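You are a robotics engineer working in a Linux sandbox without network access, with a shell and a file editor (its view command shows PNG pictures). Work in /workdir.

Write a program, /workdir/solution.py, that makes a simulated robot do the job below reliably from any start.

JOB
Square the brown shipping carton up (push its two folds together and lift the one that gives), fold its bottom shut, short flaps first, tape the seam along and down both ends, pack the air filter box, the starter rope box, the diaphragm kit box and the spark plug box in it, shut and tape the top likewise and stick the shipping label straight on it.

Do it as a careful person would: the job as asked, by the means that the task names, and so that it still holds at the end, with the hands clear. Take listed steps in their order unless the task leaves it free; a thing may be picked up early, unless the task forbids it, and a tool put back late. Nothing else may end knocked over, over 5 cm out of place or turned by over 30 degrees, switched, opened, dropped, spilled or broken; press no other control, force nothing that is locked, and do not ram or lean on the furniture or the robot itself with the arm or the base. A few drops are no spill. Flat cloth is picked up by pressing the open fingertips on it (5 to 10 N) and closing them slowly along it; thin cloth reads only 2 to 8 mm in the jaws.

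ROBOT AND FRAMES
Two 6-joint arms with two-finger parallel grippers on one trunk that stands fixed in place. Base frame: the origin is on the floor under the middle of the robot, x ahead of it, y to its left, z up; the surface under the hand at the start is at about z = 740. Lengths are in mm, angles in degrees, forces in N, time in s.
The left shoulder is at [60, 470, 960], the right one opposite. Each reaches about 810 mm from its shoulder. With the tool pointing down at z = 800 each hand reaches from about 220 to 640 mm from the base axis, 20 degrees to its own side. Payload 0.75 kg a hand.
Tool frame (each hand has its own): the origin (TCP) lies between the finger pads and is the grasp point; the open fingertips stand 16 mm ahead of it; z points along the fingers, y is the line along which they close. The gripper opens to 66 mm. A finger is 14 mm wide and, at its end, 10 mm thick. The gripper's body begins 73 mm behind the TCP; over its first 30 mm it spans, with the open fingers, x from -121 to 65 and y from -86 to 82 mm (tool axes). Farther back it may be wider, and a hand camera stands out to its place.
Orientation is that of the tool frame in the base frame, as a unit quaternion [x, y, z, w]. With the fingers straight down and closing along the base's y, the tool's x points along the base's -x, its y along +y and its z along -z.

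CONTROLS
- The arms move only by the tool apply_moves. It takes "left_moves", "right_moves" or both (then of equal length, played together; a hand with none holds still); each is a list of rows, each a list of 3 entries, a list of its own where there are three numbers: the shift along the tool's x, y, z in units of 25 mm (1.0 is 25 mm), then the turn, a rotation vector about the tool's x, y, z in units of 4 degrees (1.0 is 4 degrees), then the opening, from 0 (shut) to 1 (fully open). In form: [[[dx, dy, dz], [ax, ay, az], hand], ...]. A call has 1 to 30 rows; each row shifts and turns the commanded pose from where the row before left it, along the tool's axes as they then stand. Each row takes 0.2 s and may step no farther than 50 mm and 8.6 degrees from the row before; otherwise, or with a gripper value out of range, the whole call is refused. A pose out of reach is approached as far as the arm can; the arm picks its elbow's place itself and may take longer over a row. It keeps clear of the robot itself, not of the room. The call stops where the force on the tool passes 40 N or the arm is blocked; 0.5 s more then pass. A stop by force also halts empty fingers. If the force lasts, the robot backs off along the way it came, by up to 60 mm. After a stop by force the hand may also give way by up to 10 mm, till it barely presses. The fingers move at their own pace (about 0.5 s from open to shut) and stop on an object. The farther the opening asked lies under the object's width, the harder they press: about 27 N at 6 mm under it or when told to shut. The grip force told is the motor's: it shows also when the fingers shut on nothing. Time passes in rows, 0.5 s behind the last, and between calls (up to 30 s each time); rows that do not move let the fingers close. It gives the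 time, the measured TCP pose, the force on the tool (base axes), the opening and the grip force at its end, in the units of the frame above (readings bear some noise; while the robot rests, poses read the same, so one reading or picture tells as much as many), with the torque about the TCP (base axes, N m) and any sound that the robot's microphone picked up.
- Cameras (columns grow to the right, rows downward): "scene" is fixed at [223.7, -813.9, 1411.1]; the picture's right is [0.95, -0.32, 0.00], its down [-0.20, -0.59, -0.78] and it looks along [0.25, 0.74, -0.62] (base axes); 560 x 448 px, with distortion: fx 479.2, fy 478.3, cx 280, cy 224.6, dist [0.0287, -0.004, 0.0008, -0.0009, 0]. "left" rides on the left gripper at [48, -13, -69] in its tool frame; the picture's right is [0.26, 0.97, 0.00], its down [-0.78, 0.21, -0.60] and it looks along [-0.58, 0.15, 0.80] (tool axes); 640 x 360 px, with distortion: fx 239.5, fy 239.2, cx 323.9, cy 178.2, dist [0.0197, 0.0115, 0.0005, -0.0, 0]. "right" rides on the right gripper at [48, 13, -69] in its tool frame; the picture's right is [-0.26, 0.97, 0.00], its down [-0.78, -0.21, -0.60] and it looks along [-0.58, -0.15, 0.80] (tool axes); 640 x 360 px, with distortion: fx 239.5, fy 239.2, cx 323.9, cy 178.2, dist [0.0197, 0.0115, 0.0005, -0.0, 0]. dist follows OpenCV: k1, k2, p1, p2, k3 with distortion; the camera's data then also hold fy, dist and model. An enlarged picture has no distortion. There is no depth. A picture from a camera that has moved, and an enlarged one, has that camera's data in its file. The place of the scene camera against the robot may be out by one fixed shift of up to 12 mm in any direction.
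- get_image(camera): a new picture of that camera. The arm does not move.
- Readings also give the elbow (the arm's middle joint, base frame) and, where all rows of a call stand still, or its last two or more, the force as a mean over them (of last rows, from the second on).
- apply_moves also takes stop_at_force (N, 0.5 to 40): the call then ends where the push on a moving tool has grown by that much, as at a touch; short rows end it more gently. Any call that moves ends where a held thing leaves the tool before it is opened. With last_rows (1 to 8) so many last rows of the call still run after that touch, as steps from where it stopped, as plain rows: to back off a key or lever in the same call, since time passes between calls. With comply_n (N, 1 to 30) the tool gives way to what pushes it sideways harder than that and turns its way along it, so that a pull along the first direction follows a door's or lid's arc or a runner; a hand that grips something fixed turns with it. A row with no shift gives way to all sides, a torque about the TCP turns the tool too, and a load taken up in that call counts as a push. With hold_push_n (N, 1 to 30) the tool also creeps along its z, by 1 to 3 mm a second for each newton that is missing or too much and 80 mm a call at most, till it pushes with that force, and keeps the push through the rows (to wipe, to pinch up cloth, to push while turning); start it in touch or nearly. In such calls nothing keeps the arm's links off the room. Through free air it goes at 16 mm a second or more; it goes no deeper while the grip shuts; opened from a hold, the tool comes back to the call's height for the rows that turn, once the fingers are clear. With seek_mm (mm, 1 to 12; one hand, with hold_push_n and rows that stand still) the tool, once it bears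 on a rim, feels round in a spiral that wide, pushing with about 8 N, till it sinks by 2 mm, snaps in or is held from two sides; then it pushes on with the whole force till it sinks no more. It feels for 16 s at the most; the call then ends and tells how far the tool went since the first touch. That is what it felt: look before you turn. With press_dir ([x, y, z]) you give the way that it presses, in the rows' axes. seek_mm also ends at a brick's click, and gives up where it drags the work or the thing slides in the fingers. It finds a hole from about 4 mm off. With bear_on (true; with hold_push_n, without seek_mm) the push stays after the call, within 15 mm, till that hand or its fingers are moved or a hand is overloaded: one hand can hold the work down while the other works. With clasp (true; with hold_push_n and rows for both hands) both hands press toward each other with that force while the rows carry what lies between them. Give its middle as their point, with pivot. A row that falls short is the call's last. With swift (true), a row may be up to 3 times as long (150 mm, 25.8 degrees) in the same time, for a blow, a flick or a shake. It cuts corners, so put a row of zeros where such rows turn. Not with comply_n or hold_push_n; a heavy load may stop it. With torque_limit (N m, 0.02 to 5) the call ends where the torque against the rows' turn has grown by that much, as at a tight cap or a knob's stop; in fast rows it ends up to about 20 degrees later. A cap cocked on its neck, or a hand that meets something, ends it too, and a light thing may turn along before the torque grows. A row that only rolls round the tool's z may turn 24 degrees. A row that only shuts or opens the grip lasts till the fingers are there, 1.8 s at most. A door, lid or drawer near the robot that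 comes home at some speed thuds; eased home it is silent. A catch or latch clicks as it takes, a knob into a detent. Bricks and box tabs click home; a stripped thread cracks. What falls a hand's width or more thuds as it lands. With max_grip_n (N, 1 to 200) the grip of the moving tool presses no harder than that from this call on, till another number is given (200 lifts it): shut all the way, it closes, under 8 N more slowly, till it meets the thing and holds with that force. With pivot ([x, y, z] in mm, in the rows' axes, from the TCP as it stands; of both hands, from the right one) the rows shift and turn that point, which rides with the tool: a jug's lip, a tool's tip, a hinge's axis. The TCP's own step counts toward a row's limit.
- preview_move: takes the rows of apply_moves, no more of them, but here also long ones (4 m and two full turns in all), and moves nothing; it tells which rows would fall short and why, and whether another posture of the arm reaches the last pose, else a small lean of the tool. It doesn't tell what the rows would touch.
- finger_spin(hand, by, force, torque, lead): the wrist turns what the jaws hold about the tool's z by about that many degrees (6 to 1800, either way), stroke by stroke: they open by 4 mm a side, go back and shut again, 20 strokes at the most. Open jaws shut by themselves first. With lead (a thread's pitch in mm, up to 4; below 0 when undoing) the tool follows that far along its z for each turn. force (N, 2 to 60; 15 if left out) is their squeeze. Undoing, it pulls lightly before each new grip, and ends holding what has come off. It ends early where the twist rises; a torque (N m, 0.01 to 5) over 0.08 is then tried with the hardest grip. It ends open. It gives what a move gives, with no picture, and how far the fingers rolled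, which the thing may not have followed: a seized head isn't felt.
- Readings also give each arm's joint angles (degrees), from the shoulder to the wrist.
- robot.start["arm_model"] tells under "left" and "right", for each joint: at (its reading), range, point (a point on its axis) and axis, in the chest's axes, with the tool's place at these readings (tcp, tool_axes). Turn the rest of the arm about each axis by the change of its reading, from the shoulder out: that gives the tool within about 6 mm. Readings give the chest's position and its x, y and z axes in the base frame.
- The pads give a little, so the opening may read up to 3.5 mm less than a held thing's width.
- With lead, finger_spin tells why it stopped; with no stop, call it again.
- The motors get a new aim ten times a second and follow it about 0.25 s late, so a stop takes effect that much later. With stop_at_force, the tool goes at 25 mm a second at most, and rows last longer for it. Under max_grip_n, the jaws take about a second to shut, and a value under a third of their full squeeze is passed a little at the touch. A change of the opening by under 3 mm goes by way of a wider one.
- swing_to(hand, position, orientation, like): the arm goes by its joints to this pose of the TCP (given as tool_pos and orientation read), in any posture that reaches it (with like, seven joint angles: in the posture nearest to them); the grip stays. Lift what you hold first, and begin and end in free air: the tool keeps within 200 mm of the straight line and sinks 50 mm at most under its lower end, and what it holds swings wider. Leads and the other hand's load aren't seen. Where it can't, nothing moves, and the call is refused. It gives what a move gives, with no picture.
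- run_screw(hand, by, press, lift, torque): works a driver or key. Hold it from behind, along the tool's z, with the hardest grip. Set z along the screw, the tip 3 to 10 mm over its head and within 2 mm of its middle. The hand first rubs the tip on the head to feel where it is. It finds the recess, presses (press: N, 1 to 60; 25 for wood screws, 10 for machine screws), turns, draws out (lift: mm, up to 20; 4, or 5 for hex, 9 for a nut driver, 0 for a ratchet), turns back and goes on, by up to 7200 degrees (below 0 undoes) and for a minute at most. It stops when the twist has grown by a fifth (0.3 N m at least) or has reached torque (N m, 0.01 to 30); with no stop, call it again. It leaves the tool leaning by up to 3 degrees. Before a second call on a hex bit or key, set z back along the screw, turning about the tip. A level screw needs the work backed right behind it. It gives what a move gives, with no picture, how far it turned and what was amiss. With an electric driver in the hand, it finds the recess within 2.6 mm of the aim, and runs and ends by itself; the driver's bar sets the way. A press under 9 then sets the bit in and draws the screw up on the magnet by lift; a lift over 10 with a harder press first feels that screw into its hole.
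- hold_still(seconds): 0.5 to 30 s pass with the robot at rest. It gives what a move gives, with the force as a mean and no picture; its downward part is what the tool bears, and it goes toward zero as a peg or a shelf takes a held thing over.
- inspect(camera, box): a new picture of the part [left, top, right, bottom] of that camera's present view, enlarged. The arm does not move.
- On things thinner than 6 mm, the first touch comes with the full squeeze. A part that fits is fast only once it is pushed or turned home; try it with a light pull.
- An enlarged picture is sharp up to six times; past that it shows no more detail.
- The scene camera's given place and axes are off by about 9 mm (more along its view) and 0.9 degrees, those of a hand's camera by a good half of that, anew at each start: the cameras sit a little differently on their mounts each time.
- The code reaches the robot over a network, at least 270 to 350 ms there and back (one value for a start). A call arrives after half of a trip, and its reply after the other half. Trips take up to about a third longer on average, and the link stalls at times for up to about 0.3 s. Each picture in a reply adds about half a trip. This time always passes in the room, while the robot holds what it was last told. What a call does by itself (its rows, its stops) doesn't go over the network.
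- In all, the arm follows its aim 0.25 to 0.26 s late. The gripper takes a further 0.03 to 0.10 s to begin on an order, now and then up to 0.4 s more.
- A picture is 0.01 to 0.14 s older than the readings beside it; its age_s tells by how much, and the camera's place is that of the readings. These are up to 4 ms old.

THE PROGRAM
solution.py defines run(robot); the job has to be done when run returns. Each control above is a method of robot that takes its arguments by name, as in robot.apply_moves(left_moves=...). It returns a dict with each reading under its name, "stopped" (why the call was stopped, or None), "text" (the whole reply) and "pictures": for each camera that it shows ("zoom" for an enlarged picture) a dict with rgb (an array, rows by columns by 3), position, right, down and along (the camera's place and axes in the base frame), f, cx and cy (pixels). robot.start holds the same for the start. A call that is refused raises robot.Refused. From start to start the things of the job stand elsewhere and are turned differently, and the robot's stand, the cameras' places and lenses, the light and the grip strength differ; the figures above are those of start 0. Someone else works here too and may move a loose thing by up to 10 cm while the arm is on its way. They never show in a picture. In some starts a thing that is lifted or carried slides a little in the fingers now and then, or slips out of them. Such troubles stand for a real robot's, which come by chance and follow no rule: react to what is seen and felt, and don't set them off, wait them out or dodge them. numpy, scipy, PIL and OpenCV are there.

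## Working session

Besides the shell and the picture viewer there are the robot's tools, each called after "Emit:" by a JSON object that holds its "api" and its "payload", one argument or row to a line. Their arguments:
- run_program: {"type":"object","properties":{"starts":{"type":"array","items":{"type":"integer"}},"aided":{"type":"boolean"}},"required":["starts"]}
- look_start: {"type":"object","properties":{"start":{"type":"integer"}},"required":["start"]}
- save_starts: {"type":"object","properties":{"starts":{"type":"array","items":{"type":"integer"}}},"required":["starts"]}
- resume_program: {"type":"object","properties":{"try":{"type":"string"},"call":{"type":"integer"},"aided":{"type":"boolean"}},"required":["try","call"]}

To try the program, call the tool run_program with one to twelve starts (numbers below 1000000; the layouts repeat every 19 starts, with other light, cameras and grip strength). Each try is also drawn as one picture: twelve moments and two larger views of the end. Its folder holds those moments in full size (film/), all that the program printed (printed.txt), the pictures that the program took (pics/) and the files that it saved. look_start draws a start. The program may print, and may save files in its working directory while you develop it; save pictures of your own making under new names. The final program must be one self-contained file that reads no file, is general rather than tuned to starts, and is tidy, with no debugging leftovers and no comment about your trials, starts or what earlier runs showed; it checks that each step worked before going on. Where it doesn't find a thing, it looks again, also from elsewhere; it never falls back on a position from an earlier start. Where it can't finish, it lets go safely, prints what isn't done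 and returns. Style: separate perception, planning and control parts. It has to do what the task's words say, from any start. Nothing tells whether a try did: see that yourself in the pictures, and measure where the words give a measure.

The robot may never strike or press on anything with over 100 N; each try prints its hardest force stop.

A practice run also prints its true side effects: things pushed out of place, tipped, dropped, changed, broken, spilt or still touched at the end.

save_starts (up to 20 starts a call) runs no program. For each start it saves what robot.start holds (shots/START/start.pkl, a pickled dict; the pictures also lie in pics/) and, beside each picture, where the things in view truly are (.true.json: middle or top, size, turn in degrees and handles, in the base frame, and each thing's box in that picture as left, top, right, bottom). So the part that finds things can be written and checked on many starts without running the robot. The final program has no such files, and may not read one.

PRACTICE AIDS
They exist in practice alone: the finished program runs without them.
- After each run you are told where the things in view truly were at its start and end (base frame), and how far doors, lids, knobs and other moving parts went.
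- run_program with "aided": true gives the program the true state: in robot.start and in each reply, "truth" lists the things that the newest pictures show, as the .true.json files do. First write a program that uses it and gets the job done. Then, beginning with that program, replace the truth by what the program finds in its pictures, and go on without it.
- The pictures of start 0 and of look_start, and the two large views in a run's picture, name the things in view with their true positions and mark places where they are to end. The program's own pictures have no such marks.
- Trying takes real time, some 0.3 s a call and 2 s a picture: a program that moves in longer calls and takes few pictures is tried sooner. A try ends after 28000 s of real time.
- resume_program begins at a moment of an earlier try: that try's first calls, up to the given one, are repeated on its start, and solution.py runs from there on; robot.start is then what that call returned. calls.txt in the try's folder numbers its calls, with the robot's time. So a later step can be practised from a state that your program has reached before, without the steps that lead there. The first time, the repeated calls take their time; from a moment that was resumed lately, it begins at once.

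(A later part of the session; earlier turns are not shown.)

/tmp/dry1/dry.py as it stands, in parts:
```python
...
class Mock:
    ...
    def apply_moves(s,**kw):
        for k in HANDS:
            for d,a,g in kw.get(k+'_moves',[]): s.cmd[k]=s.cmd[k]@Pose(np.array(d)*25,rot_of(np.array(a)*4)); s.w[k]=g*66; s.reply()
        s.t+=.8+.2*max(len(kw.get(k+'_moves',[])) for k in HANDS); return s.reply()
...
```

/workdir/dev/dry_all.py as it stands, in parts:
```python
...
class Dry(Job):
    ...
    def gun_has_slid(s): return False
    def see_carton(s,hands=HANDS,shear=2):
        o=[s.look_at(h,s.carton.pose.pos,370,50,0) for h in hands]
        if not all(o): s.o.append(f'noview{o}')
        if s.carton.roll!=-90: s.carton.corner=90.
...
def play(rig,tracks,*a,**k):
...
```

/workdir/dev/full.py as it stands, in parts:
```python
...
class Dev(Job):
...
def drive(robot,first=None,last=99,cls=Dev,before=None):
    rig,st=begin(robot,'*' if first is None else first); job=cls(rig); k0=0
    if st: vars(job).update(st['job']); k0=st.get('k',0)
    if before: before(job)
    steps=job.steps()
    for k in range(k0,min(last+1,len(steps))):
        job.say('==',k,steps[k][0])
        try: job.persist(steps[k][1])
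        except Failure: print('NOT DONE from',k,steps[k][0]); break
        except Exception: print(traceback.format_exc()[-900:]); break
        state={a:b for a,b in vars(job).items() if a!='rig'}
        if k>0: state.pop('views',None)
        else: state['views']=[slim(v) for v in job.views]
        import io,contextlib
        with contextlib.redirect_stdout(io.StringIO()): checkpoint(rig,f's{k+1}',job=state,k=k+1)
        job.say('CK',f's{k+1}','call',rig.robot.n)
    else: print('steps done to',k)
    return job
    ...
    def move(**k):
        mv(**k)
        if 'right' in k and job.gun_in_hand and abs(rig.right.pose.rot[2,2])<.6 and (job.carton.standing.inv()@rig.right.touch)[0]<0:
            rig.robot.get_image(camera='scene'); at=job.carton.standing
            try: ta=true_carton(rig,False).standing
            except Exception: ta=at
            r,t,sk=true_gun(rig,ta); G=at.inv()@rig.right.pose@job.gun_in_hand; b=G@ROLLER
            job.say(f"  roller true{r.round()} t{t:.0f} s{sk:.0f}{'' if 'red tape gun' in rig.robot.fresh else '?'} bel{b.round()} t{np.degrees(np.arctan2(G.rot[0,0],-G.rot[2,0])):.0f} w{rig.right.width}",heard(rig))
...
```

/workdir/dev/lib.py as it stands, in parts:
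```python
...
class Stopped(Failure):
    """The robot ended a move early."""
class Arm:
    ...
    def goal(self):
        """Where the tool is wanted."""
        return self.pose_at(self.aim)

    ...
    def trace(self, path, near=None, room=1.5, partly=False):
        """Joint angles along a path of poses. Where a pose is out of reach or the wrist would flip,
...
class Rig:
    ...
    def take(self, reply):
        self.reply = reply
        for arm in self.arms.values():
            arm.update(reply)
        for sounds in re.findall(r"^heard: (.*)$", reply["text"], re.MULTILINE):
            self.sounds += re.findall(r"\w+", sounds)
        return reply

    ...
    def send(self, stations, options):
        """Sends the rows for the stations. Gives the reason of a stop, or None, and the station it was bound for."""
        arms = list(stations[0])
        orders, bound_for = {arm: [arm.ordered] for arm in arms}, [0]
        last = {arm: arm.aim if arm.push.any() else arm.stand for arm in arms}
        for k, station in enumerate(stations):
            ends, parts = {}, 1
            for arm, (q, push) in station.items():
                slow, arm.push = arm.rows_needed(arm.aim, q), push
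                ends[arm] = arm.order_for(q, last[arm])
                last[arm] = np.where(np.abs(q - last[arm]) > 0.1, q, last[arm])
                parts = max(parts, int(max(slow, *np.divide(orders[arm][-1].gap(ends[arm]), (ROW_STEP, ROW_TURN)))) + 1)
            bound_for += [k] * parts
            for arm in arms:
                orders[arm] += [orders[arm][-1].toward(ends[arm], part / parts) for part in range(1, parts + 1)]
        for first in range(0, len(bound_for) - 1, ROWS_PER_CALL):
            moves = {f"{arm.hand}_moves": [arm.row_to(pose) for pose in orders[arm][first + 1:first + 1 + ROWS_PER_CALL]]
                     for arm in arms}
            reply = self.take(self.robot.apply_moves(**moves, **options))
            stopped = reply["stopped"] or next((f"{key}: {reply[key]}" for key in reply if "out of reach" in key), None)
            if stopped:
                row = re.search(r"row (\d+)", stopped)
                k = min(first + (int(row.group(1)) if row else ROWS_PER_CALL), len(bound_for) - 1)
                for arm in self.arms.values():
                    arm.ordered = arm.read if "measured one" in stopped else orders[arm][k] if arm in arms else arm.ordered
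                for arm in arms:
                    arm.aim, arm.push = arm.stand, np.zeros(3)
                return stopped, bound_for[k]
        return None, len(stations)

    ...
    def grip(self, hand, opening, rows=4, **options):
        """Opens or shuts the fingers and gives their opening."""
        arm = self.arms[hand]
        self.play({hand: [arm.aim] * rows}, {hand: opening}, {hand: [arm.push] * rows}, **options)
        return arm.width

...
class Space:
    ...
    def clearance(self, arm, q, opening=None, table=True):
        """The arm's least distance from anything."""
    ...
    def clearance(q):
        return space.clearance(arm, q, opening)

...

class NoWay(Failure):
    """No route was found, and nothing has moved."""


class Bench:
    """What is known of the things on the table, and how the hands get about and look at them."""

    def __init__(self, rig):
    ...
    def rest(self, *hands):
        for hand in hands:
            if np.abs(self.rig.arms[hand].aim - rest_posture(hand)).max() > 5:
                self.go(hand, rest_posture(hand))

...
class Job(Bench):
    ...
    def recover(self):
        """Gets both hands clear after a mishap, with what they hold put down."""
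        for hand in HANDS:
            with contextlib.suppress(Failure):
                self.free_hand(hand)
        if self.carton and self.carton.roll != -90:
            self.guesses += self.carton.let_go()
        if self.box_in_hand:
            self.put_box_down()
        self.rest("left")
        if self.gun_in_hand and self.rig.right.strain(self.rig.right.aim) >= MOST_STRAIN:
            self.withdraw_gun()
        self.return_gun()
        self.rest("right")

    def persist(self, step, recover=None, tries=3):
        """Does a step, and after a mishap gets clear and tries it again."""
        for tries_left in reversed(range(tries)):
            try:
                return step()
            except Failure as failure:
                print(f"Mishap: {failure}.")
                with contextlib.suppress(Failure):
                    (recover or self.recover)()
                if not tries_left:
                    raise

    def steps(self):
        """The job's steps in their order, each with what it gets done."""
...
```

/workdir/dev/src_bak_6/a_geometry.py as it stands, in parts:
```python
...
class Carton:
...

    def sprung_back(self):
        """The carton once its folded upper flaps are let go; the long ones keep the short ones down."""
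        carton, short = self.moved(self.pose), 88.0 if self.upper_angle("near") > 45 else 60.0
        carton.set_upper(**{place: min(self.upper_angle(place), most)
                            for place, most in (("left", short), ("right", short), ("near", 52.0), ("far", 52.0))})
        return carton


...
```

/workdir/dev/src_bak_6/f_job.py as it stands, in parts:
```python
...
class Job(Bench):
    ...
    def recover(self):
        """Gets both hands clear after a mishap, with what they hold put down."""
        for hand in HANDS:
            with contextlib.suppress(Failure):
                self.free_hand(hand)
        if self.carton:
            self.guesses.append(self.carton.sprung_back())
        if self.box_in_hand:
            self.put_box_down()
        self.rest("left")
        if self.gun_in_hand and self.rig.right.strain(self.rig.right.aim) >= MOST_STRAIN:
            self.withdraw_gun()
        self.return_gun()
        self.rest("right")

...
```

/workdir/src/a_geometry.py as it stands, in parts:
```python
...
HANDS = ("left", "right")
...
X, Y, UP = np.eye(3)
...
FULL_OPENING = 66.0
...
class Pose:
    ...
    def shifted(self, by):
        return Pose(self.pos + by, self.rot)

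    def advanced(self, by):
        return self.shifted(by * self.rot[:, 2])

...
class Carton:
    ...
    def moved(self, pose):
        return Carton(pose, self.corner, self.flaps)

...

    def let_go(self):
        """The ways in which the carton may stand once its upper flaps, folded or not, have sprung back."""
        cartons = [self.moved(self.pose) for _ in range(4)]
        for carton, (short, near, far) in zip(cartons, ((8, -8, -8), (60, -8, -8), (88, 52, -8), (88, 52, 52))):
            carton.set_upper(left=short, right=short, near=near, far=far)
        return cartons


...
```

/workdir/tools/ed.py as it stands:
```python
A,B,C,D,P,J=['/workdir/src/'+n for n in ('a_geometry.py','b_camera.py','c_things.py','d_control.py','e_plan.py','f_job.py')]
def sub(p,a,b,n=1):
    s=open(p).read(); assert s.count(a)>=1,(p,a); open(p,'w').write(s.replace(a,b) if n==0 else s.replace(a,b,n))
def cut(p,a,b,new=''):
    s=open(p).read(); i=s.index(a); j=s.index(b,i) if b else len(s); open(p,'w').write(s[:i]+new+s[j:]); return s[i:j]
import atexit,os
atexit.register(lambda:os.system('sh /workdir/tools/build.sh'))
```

View /workdir/v/a.png

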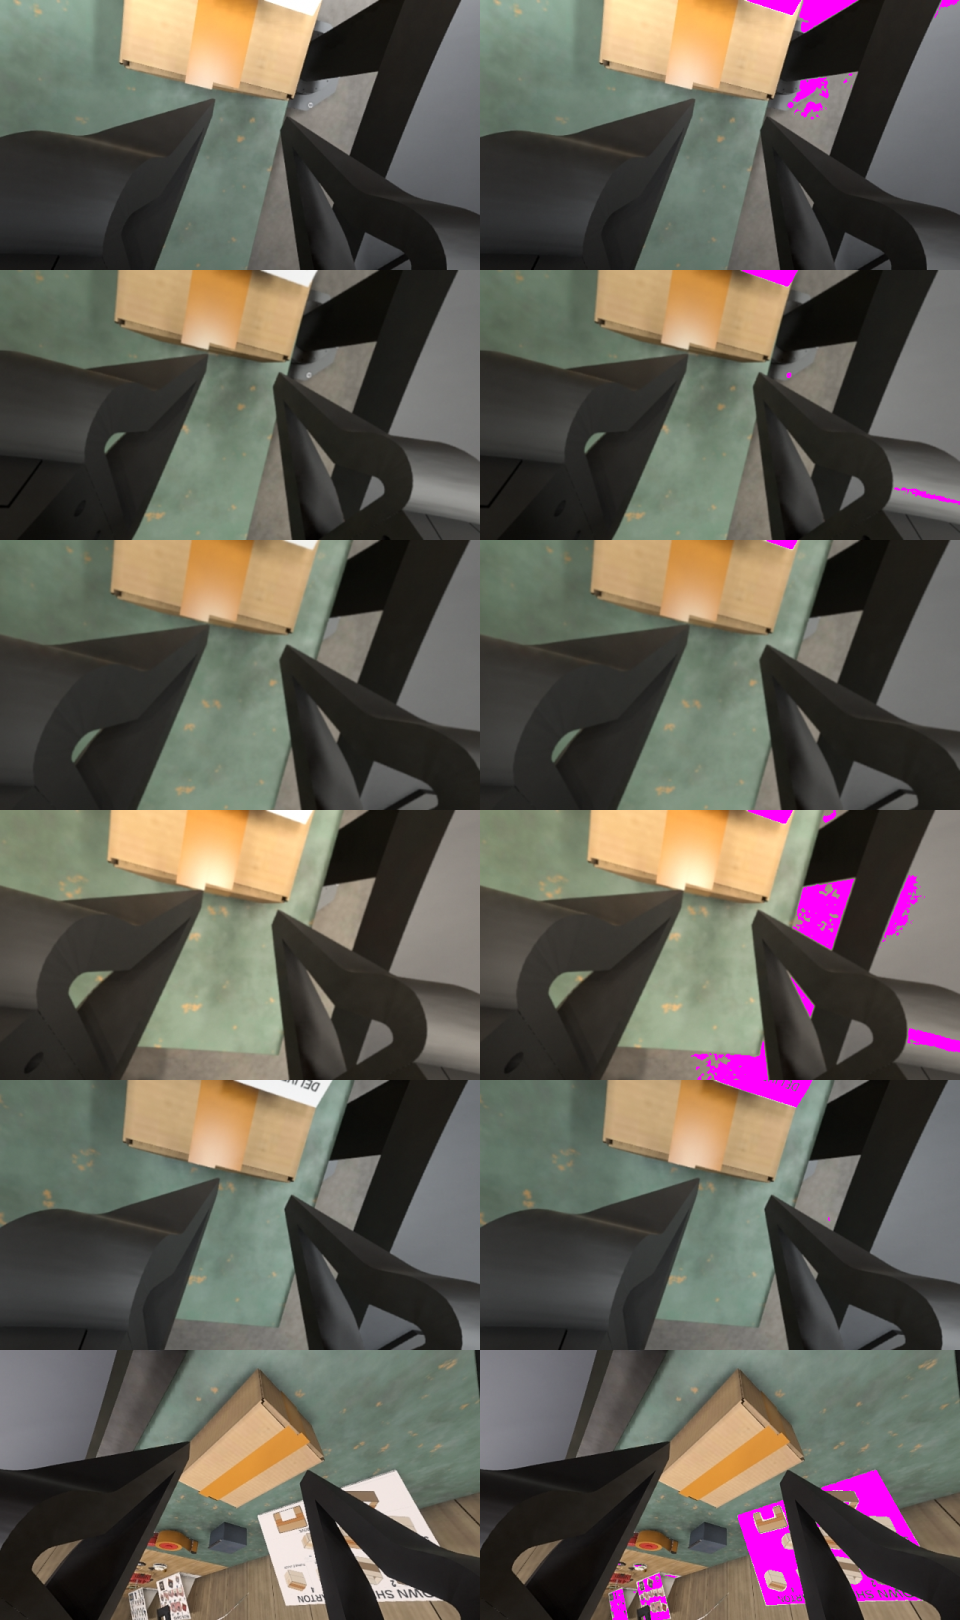

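```bash
cd /workdir; PYTHONPATH=tools python3 - <<'E'
from ed import *
sub(J,'''    def persist(self, step, recover=None, tries=3):
        """Does a step, and after a mishap gets clear and tries it again."""
        for tries_left in reversed(range(tries)):
            try:
                return step()
            except Failure as failure:
                print(f"Mishap: {failure}.")
                with contextlib.suppress(Failure):
                    (recover or self.recover)()
                if not tries_left:
                    raise
''','''    def persist(self, step, recover=None, tries=4):
        """Does a step, and after a mishap gets clear and tries it again."""
        for tries_left in reversed(range(tries)):
            try:
                return step()
            except MISHAPS as mishap:
                print(f"Mishap: {mishap}.")
                with contextlib.suppress(*MISHAPS):
                    (recover or self.recover)()
                if not tries_left:
                    raise

    def let_go(self, hand):
        """Sets what a hand still holds down on whatever is under it, and takes the hand away."""
        rig, arm, space = self.rig, self.rig.arms[hand], self.space()
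        if len(arm.load):
            way = [arm.goal.shifted(-depth * UP) for depth in range(0, 500, 5)]
            free = [q for q in itertools.takewhile(lambda q: space.clearance(arm, q) > 0, arm.trace(way, partly=True))]
            with contextlib.suppress(Failure):
                rig.play({hand: [arm.aim] + free[::2] + free[-1:]})
            rig.grip(hand, FULL_OPENING)
            arm.load, arm.weight = (), None
            rig.move(**{hand: [arm.goal.advanced(-70)]}, partly=True)
        self.rest(hand)
''')
sub(J,'''        except Failure:
            print("Not done: " + "; ".join(name for name, _ in steps[k:]) + ".")
            return''','''        except MISHAPS:
            for hand in HANDS:
                with contextlib.suppress(*MISHAPS):
                    job.let_go(hand)
            print("Not done: " + "; ".join(name for name, _ in steps[k:]) + ".")
            return''')
sub(J,'''class NoWay(Failure):
    """No route was found, and nothing has moved."""
''','''class NoWay(Failure):
    """No route was found, and nothing has moved."""


# Fits to a picture that shows too little raise the last two.
MISHAPS = (Failure, ValueError, cv2.error)
''')
sub(A,'def let_go(self):','def sprung_back(self):')
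sub(J,'self.carton.let_go()','self.carton.sprung_back()')
sub(J,"free = [q for q in itertools.takewhile(lambda q: space.clearance(arm, q) > 0, arm.trace(way, partly=True))]","free = list(itertools.takewhile(lambda q: space.clearance(arm, q) > 0, arm.trace(way, partly=True)))")
sub(D,'''            reply = self.take(self.robot.apply_moves(**moves, **options))
''','''            try:
                reply = self.take(self.robot.apply_moves(**moves, **options))
            except self.robot.Refused as refusal:
                for arm in arms:
                    arm.ordered, arm.aim = orders[arm][first], arm.stand
                raise Stopped(str(refusal)) from None
''')
E
cat > solution.py <<'E'
import sys; sys.path.insert(0,'/workdir/dev')
from full import *
def run(robot): drive(robot,cls=Probe)
E
cd dev; sed -i 's/def see_carton(s,hands=HANDS,shear=2):/def see_carton(s,hands=HANDS):/' dry_all.py; (python3 dry_all.py 99 10 & python3 dry_all.py 99 7; wait) 2>&1 | cut -c1-400
```

```text
10 t1055 c75 spa air sta slide[-15   0] press_folds/box/l=15
7 t1069 c106 spa air dia dragl sta[545  -1][477 165] sta slide[30 15] take_box/board/l=-2
```

Emit:
{"api": "run_program", "payload": {
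  "starts": [66,74,48,45,54,76],
  "aided": true
}}

```text
start 66: the program ran to its end; ended at 1331 s after 738 calls; force stops 0; side effects: none; picture: runs/072_start66/film.png
truly, at the start (base frame, mm): brown shipping carton middle [443.0, 7.0, 742.0], turned -95.0 degrees; air filter box middle [364.0, 311.0, 757.0], turned 65.0 degrees; brown shipping carton inside top [398.0, 11.0, 818.0], turned -95.0 degrees; starter rope box middle [639.0, -85.0, 755.0], turned 177.0 degrees; diaphragm kit box middle [417.0, 197.0, 751.0], turned 171.0 degrees; spark plug box middle [650.0, 86.0, 753.0], turned -91.0 degrees; shipping label middle [698.0, -257.0, 815.0], turned -82.0 degrees; brown shipping carton left bottom flap middle [361.0, 50.0, 748.0], turned to 0.0 degrees (shut 90.0, open 0.0); brown shipping carton left wall middle [446.0, 42.0, 748.0], turned to 2.0 degrees (shut 90.0, open 0.0); brown shipping carton front bottom flap middle [354.0, 15.0, 742.0], turned to 0.0 degrees (shut 90.0, open 0.0); brown shipping carton left top flap middle [530.0, 34.0, 748.0], turned to 0.0 degrees (shut 90.0, open 0.0); rope pulley middle [670.0, -970.0, 753.0], turned -65.0 degrees; brown shipping carton front top flap middle [531.0, -1.0, 742.0], turned to 0.0 degrees (shut 90.0, open 0.0); shim board middle [560.0, -1095.0, 749.0], turned -90.0 degrees
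truly, at the end (base frame, mm): brown shipping carton middle [341.0, -51.0, 866.0], turned -67.0 degrees; air filter box middle [300.0, 329.0, 757.0], turned 89.0 degrees; brown shipping carton inside top [412.0, -21.0, 911.0], turned -67.0 degrees; starter rope box middle [521.0, 310.0, 755.0], turned -90.0 degrees; diaphragm kit box middle [381.0, 378.0, 751.0], turned 89.0 degrees; spark plug box middle [451.0, 319.0, 753.0], turned -90.0 degrees; shipping label middle [698.0, -257.0, 815.0], turned -82.0 degrees; red tape gun middle [439.0, -386.0, 769.0], turned 18.0 degrees; brown shipping carton right wall middle [457.0, -127.0, 866.0], turned to 87.8 degrees (shut 90.0, open 0.0); brown shipping carton right bottom flap middle [443.0, -91.0, 914.0], turned to 88.7 degrees (shut 90.0, open 0.0); brown shipping carton left wall middle [370.0, 79.0, 866.0], turned to 87.8 degrees (shut 90.0, open 0.0)
truly, parts that move: brown shipping carton left bottom flap turns from 90 (shut) to 0 (open) degrees: 0 at the start, 0 to 109.9 on the way, 88.7 at the end; brown shipping carton left wall turns from 90 (shut) to 0 (open) degrees: 2 at the start, 2 to 135 on the way, 87.8 at the end; brown shipping carton front bottom flap turns from 90 (shut) to 0 (open) degrees: 0 at the start, -1.5 to 90.5 on the way, 52.8 at the end; brown shipping carton left top flap turns from 90 (shut) to 0 (open) degrees: 0 at the start, 0 to 0 on the way, -0 at the end; brown shipping carton front top flap turns from 90 (shut) to 0 (open) degrees: 0 at the start, 0 to 4 on the way, 0.4 at the end; brown shipping carton back bottom flap turns from 90 (shut) to 0 (open) degrees: 0 at the start, -1.5 to 90.3 on the way, 52.7 at the end; brown shipping carton back wall turns from 90 (shut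) to 0 (open) degrees: 178 at the start, 45 to 178 on the way, 92.2 at the end; brown shipping carton back top flap turns from 90 (shut) to 0 (open) degrees: 0 at the start, -2.2 to 1.3 on the way, 1.3 at the end
Mishap: the tape gun has slid in the fingers.
Mishap: the tape gun has slid in the fingers.
Mishap: the tape gun has slid in the fingers.
Mishap: the tape gun has slid in the fingers.
Mishap: the tape gun is not in the hand.
Mishap: the tape gun has slid in the fingers.
Mishap: the tape gun has slid in the fingers.
Mishap: the tape gun has slid in the fingers.
Mishap: the tape gun has slid in the fingers.
Mishap: the tape gun has slid in the fingers.
Mishap: the tape gun has slid in the fingers.
Mishap: the tape gun has slid in the fingers.
Mishap: the tape gun has slid in the fingers.
Mishap: the tape gun has slid in the fingers.
Mishap: the tape gun has slid in the fingers.
Mishap: the tape gun has slid in the fingers.
Mishap: the tape gun has slid in the fingers.
Mishap: the tape gun has slid in the fingers.
Mishap: the tape gun has slid in the fingers.
Mishap: the tape gun has slid in the fingers.
Mishap: the tape gun has slid in the fingers.
SHORT 691 as the arm can: row 4 (row 4: the arm can't take that pose from this posture; short by 6.0 mm and 1.0 degrees)
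Mishap: the carton was not found.
SHORT 704 as the arm can: row 1 (row 1: the arm can't take that pose from this posture; short by 0.0 mm and 4.0 degrees)
NOT DONE from 4 shutting and taping the bottom

start 74: the program ran to its end; ended at 351 s after 130 calls; force stops 0; side effects: none; picture: runs/072_start74/film.png
truly, at the start (base frame, mm): brown shipping carton middle [421.0, -128.0, 742.0], turned -74.0 degrees; air filter box middle [334.0, 171.0, 757.0], turned -40.0 degrees; brown shipping carton inside top [379.0, -140.0, 818.0], turned -74.0 degrees; starter rope box middle [472.0, 82.0, 755.0], turned 52.0 degrees; diaphragm kit box middle [569.0, 110.0, 751.0], turned -71.0 degrees; spark plug box middle [610.0, -110.0, 753.0], turned -47.0 degrees; shipping label middle [640.0, -308.0, 815.0], turned -83.0 degrees; brown shipping carton back bottom flap middle [377.0, -296.0, 751.0], turned to 0.0 degrees (shut 90.0, open 0.0); brown shipping carton left wall middle [412.0, -94.0, 748.0], turned to 2.0 degrees (shut 90.0, open 0.0); brown shipping carton right bottom flap middle [391.0, -329.0, 744.0], turned to -0.0 degrees (shut 90.0, open 0.0); brown shipping carton left bottom flap middle [330.0, -117.0, 748.0], turned to 0.0 degrees (shut 90.0, open 0.0); brown shipping carton back wall middle [463.0, -272.0, 751.0], turned to 178.0 degrees (shut 90.0, open 0.0); brown shipping carton left top flap middle [493.0, -70.0, 748.0], turned to 0.0 degrees (shut 90.0, open 0.0); brown shipping carton front bottom flap middle [336.0, -152.0, 742.0], turned to 0.0 degrees (shut 90.0, open 0.0); brown shipping carton front top flap middle [507.0, -103.0, 742.0], turned to 0.0 degrees (shut 90.0, open 0.0); brown shipping carton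 back top flap middle [548.0, -247.0, 751.0], turned to 0.0 degrees (shut 90.0, open 0.0)
truly, at the end (base frame, mm): air filter box middle [334.0, 171.0, 757.0], turned -40.0 degrees; brown shipping carton inside top [379.0, -140.0, 818.0], turned -74.0 degrees; starter rope box middle [472.0, 82.0, 755.0], turned 52.0 degrees; diaphragm kit box middle [569.0, 110.0, 751.0], turned -71.0 degrees; spark plug box middle [610.0, -110.0, 753.0], turned -47.0 degrees; shipping label middle [640.0, -308.0, 815.0], turned -83.0 degrees; red tape gun middle [476.0, -530.0, 769.0], turned 27.0 degrees; brown shipping carton right bottom flap middle [391.0, -329.0, 744.0], turned to -0.0 degrees (shut 90.0, open 0.0); brown shipping carton back bottom flap middle [377.0, -296.0, 751.0], turned to 0.0 degrees (shut 90.0, open 0.0); brown shipping carton back wall middle [463.0, -272.0, 751.0], turned to 178.0 degrees (shut 90.0, open 0.0); brown shipping carton back top flap middle [548.0, -247.0, 751.0], turned to 0.0 degrees (shut 90.0, open 0.0); brown shipping carton front bottom flap middle [336.0, -152.0, 742.0], turned to 0.0 degrees (shut 90.0, open 0.0)
truly, parts that move: brown shipping carton back bottom flap turns from 90 (shut) to 0 (open) degrees: 0 at the start, 0 to 0 on the way, 0 at the end; brown shipping carton left wall turns from 90 (shut) to 0 (open) degrees: 2 at the start, 2 to 2 on the way, 2 at the end; brown shipping carton right bottom flap turns from 90 (shut) to 0 (open) degrees: -0 at the start, -0 to -0 on the way, -0 at the end; brown shipping carton left bottom flap turns from 90 (shut) to 0 (open) degrees: 0 at the start, 0 to 0 on the way, 0 at the end; brown shipping carton back wall turns from 90 (shut) to 0 (open) degrees: 178 at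 the start, 178 to 178 on the way, 178 at the end; brown shipping carton left top flap turns from 90 (shut) to 0 (open) degrees: 0 at the start, 0 to 0 on the way, 0 at the end; brown shipping carton front bottom flap turns from 90 (shut) to 0 (open) degrees: 0 at the start, 0 to 0 on the way, 0 at the end; brown shipping carton front top flap turns from 90 (shut) to 0 (open) degrees: 0 at the start, 0 to 0 on the way, 0 at the end
Mishap: the pictures of the flat carton do not agree.
Mishap: the pictures of the flat carton do not agree.
Mishap: the pictures of the flat carton do not agree.
Mishap: the pictures of the flat carton do not agree.
NOT DONE from 0 calibrating the arms

start 48: the program ran to its end; ended at 2251 s after 1098 calls; force stops 0; side effects: none; picture: runs/072_start48/film.png
truly, at the start (base frame, mm): brown shipping carton middle [339.0, 37.0, 742.0], turned -76.0 degrees; air filter box middle [360.0, 219.0, 757.0], turned 149.0 degrees; brown shipping carton inside top [296.0, 26.0, 818.0], turned -76.0 degrees; starter rope box middle [500.0, 190.0, 755.0], turned -170.0 degrees; diaphragm kit box middle [505.0, 385.0, 751.0], turned -174.0 degrees; spark plug box middle [365.0, 326.0, 753.0], turned -133.0 degrees; shipping label middle [659.0, -174.0, 815.0], turned -88.0 degrees; brown shipping carton back bottom flap middle [289.0, -130.0, 751.0], turned to 0.0 degrees (shut 90.0, open 0.0); brown shipping carton left top flap middle [413.0, 91.0, 748.0], turned to 0.0 degrees (shut 90.0, open 0.0); brown shipping carton front bottom flap middle [253.0, 15.0, 742.0], turned to 0.0 degrees (shut 90.0, open 0.0); brown shipping carton left wall middle [331.0, 71.0, 748.0], turned to 2.0 degrees (shut 90.0, open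 0.0); brown shipping carton back wall middle [375.0, -109.0, 751.0], turned to 178.0 degrees (shut 90.0, open 0.0); brown shipping carton left bottom flap middle [248.0, 50.0, 748.0], turned to 0.0 degrees (shut 90.0, open 0.0); brown shipping carton right bottom flap middle [302.0, -163.0, 744.0], turned to -0.0 degrees (shut 90.0, open 0.0); brown shipping carton right wall middle [384.0, -143.0, 744.0], turned to 2.0 degrees (shut 90.0, open 0.0); brown shipping carton front top flap middle [425.0, 58.0, 742.0], turned to 0.0 degrees (shut 90.0, open 0.0)
truly, at the end (base frame, mm): brown shipping carton middle [488.0, 3.0, 792.0], turned -68.0 degrees; diaphragm kit box middle [402.0, 12.0, 788.0], turned 113.0 degrees; shipping label middle [659.0, -174.0, 815.0], turned -88.0 degrees
truly, parts that move: brown shipping carton back bottom flap turns from 90 (shut) to 0 (open) degrees: 0 at the start, -1.5 to 90.3 on the way, 90 at the end; brown shipping carton left top flap turns from 90 (shut) to 0 (open) degrees: 0 at the start, 0 to 108.8 on the way, 90 at the end; brown shipping carton front bottom flap turns from 90 (shut) to 0 (open) degrees: 0 at the start, -1.5 to 90.3 on the way, 90 at the end; brown shipping carton left wall turns from 90 (shut) to 0 (open) degrees: 2 at the start, 2 to 135 on the way, 87.5 at the end; brown shipping carton back wall turns from 90 (shut) to 0 (open) degrees: 178 at the start, 45 to 178 on the way, 92.5 at the end; brown shipping carton left bottom flap turns from 90 (shut) to 0 (open) degrees: 0 at the start, 0 to 109 on the way, 89.7 at the end; brown shipping carton right bottom flap turns from 90 (shut) to 0 (open) degrees: -0 at the start, -0 to 95.2 on the way, 89.7 at the end; brown shipping carton right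 wall turns from 90 (shut) to 0 (open) degrees: 2 at the start, 2 to 135 on the way, 87.5 at the end
Mishap: the tape gun has slid in the fingers.
Mishap: the tape gun has slid in the fingers.
Mishap: the tape gun has slid in the fingers.
Mishap: the tape gun has slid in the fingers.
Mishap: the tape gun has slid in the fingers.
Mishap: the tape gun has slid in the fingers.
Mishap: the tape gun has slid in the fingers.
Mishap: the tape gun has slid in the fingers.
Mishap: the tape gun has slid in the fingers.
Mishap: the tape gun has slid in the fingers.
Mishap: the air filter box was missed.
Mishap: the tape gun has slid in the fingers.
Mishap: the tape gun has slid in the fingers.
Mishap: the tape gun has slid in the fingers.
Mishap: the tape gun has slid in the fingers.
Mishap: the tape gun has slid in the fingers.
Mishap: stopped in row 17 (right hand): the held thing left the tool; the commanded pose is now the measured one.
Mishap: the tape gun was not found.
Mishap: the tape gun was not found.
Mishap: the tape gun was not found.
Mishap: the tape gun was not found.
Mishap: the tape gun was not found.
Mishap: the tape gun was not found.
Mishap: the tape gun was not found.
Mishap: the tape gun was not found.
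Mishap: the tape gun was not found.
Mishap: the tape gun was not found.
Mishap: the tape gun was not found.
Mishap: the tape gun was not found.
Mishap: the tape gun was not found.
Mishap: the tape gun was not found.
Mishap: the tape gun was not found.
Mishap: the tape gun was not found.
Mishap: the tape gun was not found.
Mishap: the tape gun was not found.
Mishap: the tape gun was not found.
Mishap: the tape gun was not found.
Mishap: the tape gun was not found.
Mishap: the tape gun was not found.
Mishap: the tape gun was not found.
Mishap: the tape gun was not found.
Mishap: the tape gun was not found.
NOT DONE from 11 shutting and taping the top

start 45: the program ran to its end; ended at 1350 s after 616 calls; force stops 0; side effects: none; picture: runs/072_start45/film.png
truly, at the start (base frame, mm): brown shipping carton middle [342.0, -30.0, 742.0], turned -81.0 degrees; air filter box middle [465.0, 228.0, 757.0], turned -132.0 degrees; brown shipping carton inside top [297.0, -37.0, 818.0], turned -81.0 degrees; starter rope box middle [545.0, -1.0, 755.0], turned -74.0 degrees; diaphragm kit box middle [619.0, 268.0, 751.0], turned -46.0 degrees; spark plug box middle [346.0, 195.0, 753.0], turned -108.0 degrees; shipping label middle [704.0, -245.0, 815.0], turned -88.0 degrees; brown shipping carton left bottom flap middle [252.0, -8.0, 748.0], turned to 0.0 degrees (shut 90.0, open 0.0); brown shipping carton front bottom flap middle [254.0, -43.0, 742.0], turned to 0.0 degrees (shut 90.0, open 0.0); brown shipping carton left wall middle [336.0, 5.0, 748.0], turned to 2.0 degrees (shut 90.0, open 0.0); brown shipping carton back bottom flap middle [276.0, -191.0, 751.0], turned to 0.0 degrees (shut 90.0, open 0.0); brown shipping carton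 left top flap middle [420.0, 17.0, 748.0], turned to 0.0 degrees (shut 90.0, open 0.0); brown shipping carton back wall middle [364.0, -178.0, 751.0], turned to 178.0 degrees (shut 90.0, open 0.0); brown shipping carton front top flap middle [429.0, -17.0, 742.0], turned to 0.0 degrees (shut 90.0, open 0.0); brown shipping carton back top flap middle [452.0, -165.0, 751.0], turned to 0.0 degrees (shut 90.0, open 0.0); carton leaflet middle [825.0, 125.0, 873.0], turned -96.0 degrees
truly, at the end (base frame, mm): brown shipping carton middle [468.0, 101.0, 792.0], turned -92.0 degrees; shipping label middle [363.0, 101.0, 845.0], turned -2.0 degrees; red tape gun middle [442.0, -495.0, 769.0], turned 12.0 degrees; brown shipping carton left wall middle [395.0, 212.0, 792.0], turned to 87.4 degrees (shut 90.0, open 0.0); brown shipping carton left top flap middle [395.0, 174.0, 839.0], turned to 89.9 degrees (shut 90.0, open 0.0); brown shipping carton back top flap middle [353.0, 99.0, 843.0], turned to 90.2 degrees (shut 90.0, open 0.0); brown shipping carton front top flap middle [430.0, 102.0, 843.0], turned to 90.2 degrees (shut 90.0, open 0.0)
truly, parts that move: brown shipping carton left bottom flap turns from 90 (shut) to 0 (open) degrees: 0 at the start, 0 to 110.9 on the way, 89.7 at the end; brown shipping carton front bottom flap turns from 90 (shut) to 0 (open) degrees: 0 at the start, -1.5 to 90.7 on the way, 90 at the end; brown shipping carton left wall turns from 90 (shut) to 0 (open) degrees: 2 at the start, 2 to 135 on the way, 87.4 at the end; brown shipping carton back bottom flap turns from 90 (shut) to 0 (open) degrees: 0 at the start, -1.5 to 90.3 on the way, 90 at the end; brown shipping carton left top flap turns from 90 (shut) to 0 (open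) degrees: 0 at the start, 0 to 109.8 on the way, 89.9 at the end; brown shipping carton back wall turns from 90 (shut) to 0 (open) degrees: 178 at the start, 45 to 178 on the way, 92.6 at the end; brown shipping carton front top flap turns from 90 (shut) to 0 (open) degrees: 0 at the start, -40.7 to 90.3 on the way, 90.2 at the end; brown shipping carton back top flap turns from 90 (shut) to 0 (open) degrees: 0 at the start, -41.9 to 90.4 on the way, 90.2 at the end
steps done to 13

start 54: the program ran to its end; ended at 1358 s after 723 calls; force stops 0; side effects: none; picture: runs/072_start54/film.png
truly, at the start (base frame, mm): brown shipping carton middle [426.0, -78.0, 742.0], turned -102.0 degrees; air filter box middle [387.0, 201.0, 757.0], turned -144.0 degrees; brown shipping carton inside top [382.0, -69.0, 818.0], turned -102.0 degrees; starter rope box middle [609.0, 53.0, 755.0], turned -149.0 degrees; diaphragm kit box middle [517.0, 151.0, 751.0], turned 56.0 degrees; spark plug box middle [369.0, 94.0, 753.0], turned 150.0 degrees; shipping label middle [669.0, -262.0, 815.0], turned -91.0 degrees; brown shipping carton back wall middle [396.0, -225.0, 751.0], turned to 178.0 degrees (shut 90.0, open 0.0); brown shipping carton back bottom flap middle [309.0, -207.0, 751.0], turned to 0.0 degrees (shut 90.0, open 0.0); brown shipping carton back top flap middle [483.0, -243.0, 751.0], turned to 0.0 degrees (shut 90.0, open 0.0); brown shipping carton front bottom flap middle [339.0, -60.0, 742.0], turned to 0.0 degrees (shut 90.0, open 0.0); brown shipping carton left wall middle [433.0, -44.0, 748.0], turned to 2.0 degrees (shut 90.0, open 0.0); brown shipping carton left bottom flap middle [350.0, -26.0, 748.0], turned to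 0.0 degrees (shut 90.0, open 0.0); brown shipping carton front top flap middle [513.0, -96.0, 742.0], turned to 0.0 degrees (shut 90.0, open 0.0); brown shipping carton left top flap middle [516.0, -61.0, 748.0], turned to 0.0 degrees (shut 90.0, open 0.0); label feeder middle [695.0, -263.0, 777.0], turned -91.0 degrees
truly, at the end (base frame, mm): brown shipping carton middle [351.0, -47.0, 866.0], turned -63.0 degrees; air filter box middle [309.0, 322.0, 757.0], turned -91.0 degrees; brown shipping carton inside top [419.0, -12.0, 911.0], turned -63.0 degrees; diaphragm kit box middle [464.0, 300.0, 751.0], turned 0.0 degrees; spark plug box middle [379.0, 321.0, 753.0], turned -90.0 degrees; shipping label middle [669.0, -262.0, 815.0], turned -91.0 degrees; red tape gun middle [562.0, -455.0, 769.0], turned -9.0 degrees; brown shipping carton right wall middle [471.0, -113.0, 866.0], turned to 88.5 degrees (shut 90.0, open 0.0); brown shipping carton left wall middle [369.0, 86.0, 866.0], turned to 88.5 degrees (shut 90.0, open 0.0); brown shipping carton right bottom flap middle [455.0, -79.0, 914.0], turned to 88.2 degrees (shut 90.0, open 0.0); brown shipping carton left bottom flap middle [386.0, 52.0, 914.0], turned to 88.2 degrees (shut 90.0, open 0.0)
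truly, parts that move: brown shipping carton back wall turns from 90 (shut) to 0 (open) degrees: 178 at the start, 45 to 178 on the way, 91.5 at the end; brown shipping carton back bottom flap turns from 90 (shut) to 0 (open) degrees: 0 at the start, -1.5 to 90.3 on the way, 52.3 at the end; brown shipping carton back top flap turns from 90 (shut) to 0 (open) degrees: 0 at the start, -1.4 to 6 on the way, 5.5 at the end; brown shipping carton front bottom flap turns from 90 (shut) to 0 (open) degrees: 0 at the start, -1.5 to 90.5 on the way, 52.6 at the end; brown shipping carton left wall turns from 90 (shut) to 0 (open) degrees: 2 at the start, 2 to 135 on the way, 88.5 at the end; brown shipping carton left bottom flap turns from 90 (shut) to 0 (open) degrees: 0 at the start, 0 to 108.7 on the way, 88.2 at the end; brown shipping carton front top flap turns from 90 (shut) to 0 (open) degrees: 0 at the start, -4.3 to 6.2 on the way, -0.8 at the end; brown shipping carton left top flap turns from 90 (shut) to 0 (open) degrees: 0 at the start, 0 to 0 on the way, -0 at the end
Mishap: the diaphragm kit box was missed.
Mishap: the tape gun has slid in the fingers.
Mishap: the tape gun has slid in the fingers.
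Mishap: the tape gun has slid in the fingers.
Mishap: the tape gun has slid in the fingers.
Mishap: the tape gun has slid in the fingers.
Mishap: the tape gun has slid in the fingers.
Mishap: the tape gun has slid in the fingers.
Mishap: the tape gun has slid in the fingers.
Mishap: the tape gun has slid in the fingers.
Mishap: the tape gun has slid in the fingers.
Mishap: the tape gun has slid in the fingers.
Mishap: the tape gun is not in the hand.
Mishap: the tape gun has slid in the fingers.
Mishap: the tape gun has slid in the fingers.
SHORT 530 as the arm can: row 1 (row 1: the arm can't take that pose from this posture; short by 0.0 mm and 4.0 degrees)
Mishap: the tape gun has slid in the fingers.
Mishap: the tape gun has slid in the fingers.
Mishap: the tape gun has slid in the fingers.
Mishap: the tape gun has slid in the fingers.
Mishap: stopped in row 5 (right hand): the held thing left the tool; the commanded pose is now the measured one.
Mishap: the tape gun has slid in the fingers.
Mishap: the tape gun has slid in the fingers.
Mishap: the right hand has no free way to [ 280. -102.  970.].
NOT DONE from 4 shutting and taping the bottom

start 76: the program ran to its end; ended at 1343 s after 822 calls; force stops 0; side effects: none; picture: runs/072_start76/film.png
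truly, at the start (base frame, mm): brown shipping carton middle [392.0, -119.0, 742.0], turned -68.0 degrees; air filter box middle [629.0, -78.0, 757.0], turned -34.0 degrees; brown shipping carton inside top [350.0, -136.0, 818.0], turned -68.0 degrees; starter rope box middle [482.0, 85.0, 755.0], turned -110.0 degrees; diaphragm kit box middle [554.0, 179.0, 751.0], turned -163.0 degrees; spark plug box middle [322.0, 76.0, 753.0], turned 12.0 degrees; shipping label middle [681.0, -361.0, 815.0], turned -113.0 degrees; brown shipping carton back bottom flap middle [366.0, -291.0, 751.0], turned to 0.0 degrees (shut 90.0, open 0.0); brown shipping carton back wall middle [448.0, -258.0, 751.0], turned to 178.0 degrees (shut 90.0, open 0.0); brown shipping carton front bottom flap middle [309.0, -152.0, 742.0], turned to 0.0 degrees (shut 90.0, open 0.0); brown shipping carton right bottom flap middle [382.0, -322.0, 744.0], turned to -0.0 degrees (shut 90.0, open 0.0); brown shipping carton left bottom flap middle [300.0, -118.0, 748.0], turned to 0.0 degrees (shut 90.0, open 0.0); brown shipping carton right wall middle [461.0, -291.0, 744.0], turned to 2.0 degrees (shut 90.0, open 0.0); brown shipping carton left wall middle [378.0, -87.0, 748.0], turned to 2.0 degrees (shut 90.0, open 0.0); brown shipping carton back top flap middle [530.0, -225.0, 751.0], turned to 0.0 degrees (shut 90.0, open 0.0); brown shipping carton front top flap middle [474.0, -86.0, 742.0], turned to 0.0 degrees (shut 90.0, open 0.0)
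truly, at the end (base frame, mm): brown shipping carton middle [337.0, -47.0, 866.0], turned -67.0 degrees; air filter box middle [605.0, 292.0, 757.0], turned 90.0 degrees; brown shipping carton inside top [407.0, -16.0, 911.0], turned -67.0 degrees; shipping label middle [681.0, -361.0, 815.0], turned -113.0 degrees; brown shipping carton right wall middle [453.0, -120.0, 866.0], turned to 88.6 degrees (shut 90.0, open 0.0); red tape gun middle [625.0, -568.0, 769.0], turned -5.0 degrees; brown shipping carton right bottom flap middle [438.0, -85.0, 914.0], turned to 88.1 degrees (shut 90.0, open 0.0); brown shipping carton left wall middle [364.0, 85.0, 866.0], turned to 88.6 degrees (shut 90.0, open 0.0); brown shipping carton left bottom flap middle [378.0, 50.0, 914.0], turned to 88.1 degrees (shut 90.0, open 0.0)
truly, parts that move: brown shipping carton back bottom flap turns from 90 (shut) to 0 (open) degrees: 0 at the start, -1.5 to 90.3 on the way, 52.2 at the end; brown shipping carton back wall turns from 90 (shut) to 0 (open) degrees: 178 at the start, 45 to 178 on the way, 91.4 at the end; brown shipping carton front bottom flap turns from 90 (shut) to 0 (open) degrees: 0 at the start, -1.5 to 90.3 on the way, 52.7 at the end; brown shipping carton right bottom flap turns from 90 (shut) to 0 (open) degrees: -0 at the start, -0 to 95.8 on the way, 88.1 at the end; brown shipping carton left bottom flap turns from 90 (shut) to 0 (open) degrees: 0 at the start, 0 to 107.3 on the way, 88.1 at the end; brown shipping carton right wall turns from 90 (shut) to 0 (open) degrees: 2 at the start, 2 to 135 on the way, 88.6 at the end; brown shipping carton left wall turns from 90 (shut) to 0 (open) degrees: 2 at the start, 2 to 135 on the way, 88.6 at the end;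 brown shipping carton back top flap turns from 90 (shut) to 0 (open) degrees: 0 at the start, -1.7 to 0 on the way, -0.5 at the end
Mishap: stopped in row 7 (left hand): the held thing left the tool; the commanded pose is now the measured one.
Mishap: the tape gun has slid in the fingers.
Mishap: the tape gun has slid in the fingers.
Mishap: the tape gun has slid in the fingers.
Mishap: the tape gun has slid in the fingers.
Mishap: the tape gun has slid in the fingers.
Mishap: the tape gun has slid in the fingers.
Mishap: the tape gun has slid in the fingers.
Mishap: the tape gun has slid in the fingers.
Mishap: the tape gun has slid in the fingers.
Mishap: the tape gun has slid in the fingers.
Mishap: the tape gun has slid in the fingers.
Mishap: the tape gun has slid in the fingers.
Mishap: the tape gun has slid in the fingers.
Mishap: the tape gun has slid in the fingers.
Mishap: the tape gun has slid in the fingers.
Mishap: the tape gun has slid in the fingers.
Mishap: the tape gun has slid in the fingers.
Mishap: the tape gun has slid in the fingers.
Mishap: the tape gun has slid in the fingers.
Mishap: the tape gun has slid in the fingers.
Mishap: the tape gun has slid in the fingers.
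Mishap: the tape gun has slid in the fingers.
Mishap: the tape gun has slid in the fingers.
Mishap: the tape gun has slid in the fingers.
Mishap: the tape gun has slid in the fingers.
Mishap: the tape gun has slid in the fingers.
Mishap: the tape gun has slid in the fingers.
Mishap: the tape gun has slid in the fingers.
NOT DONE from 4 shutting and taping the bottom
```

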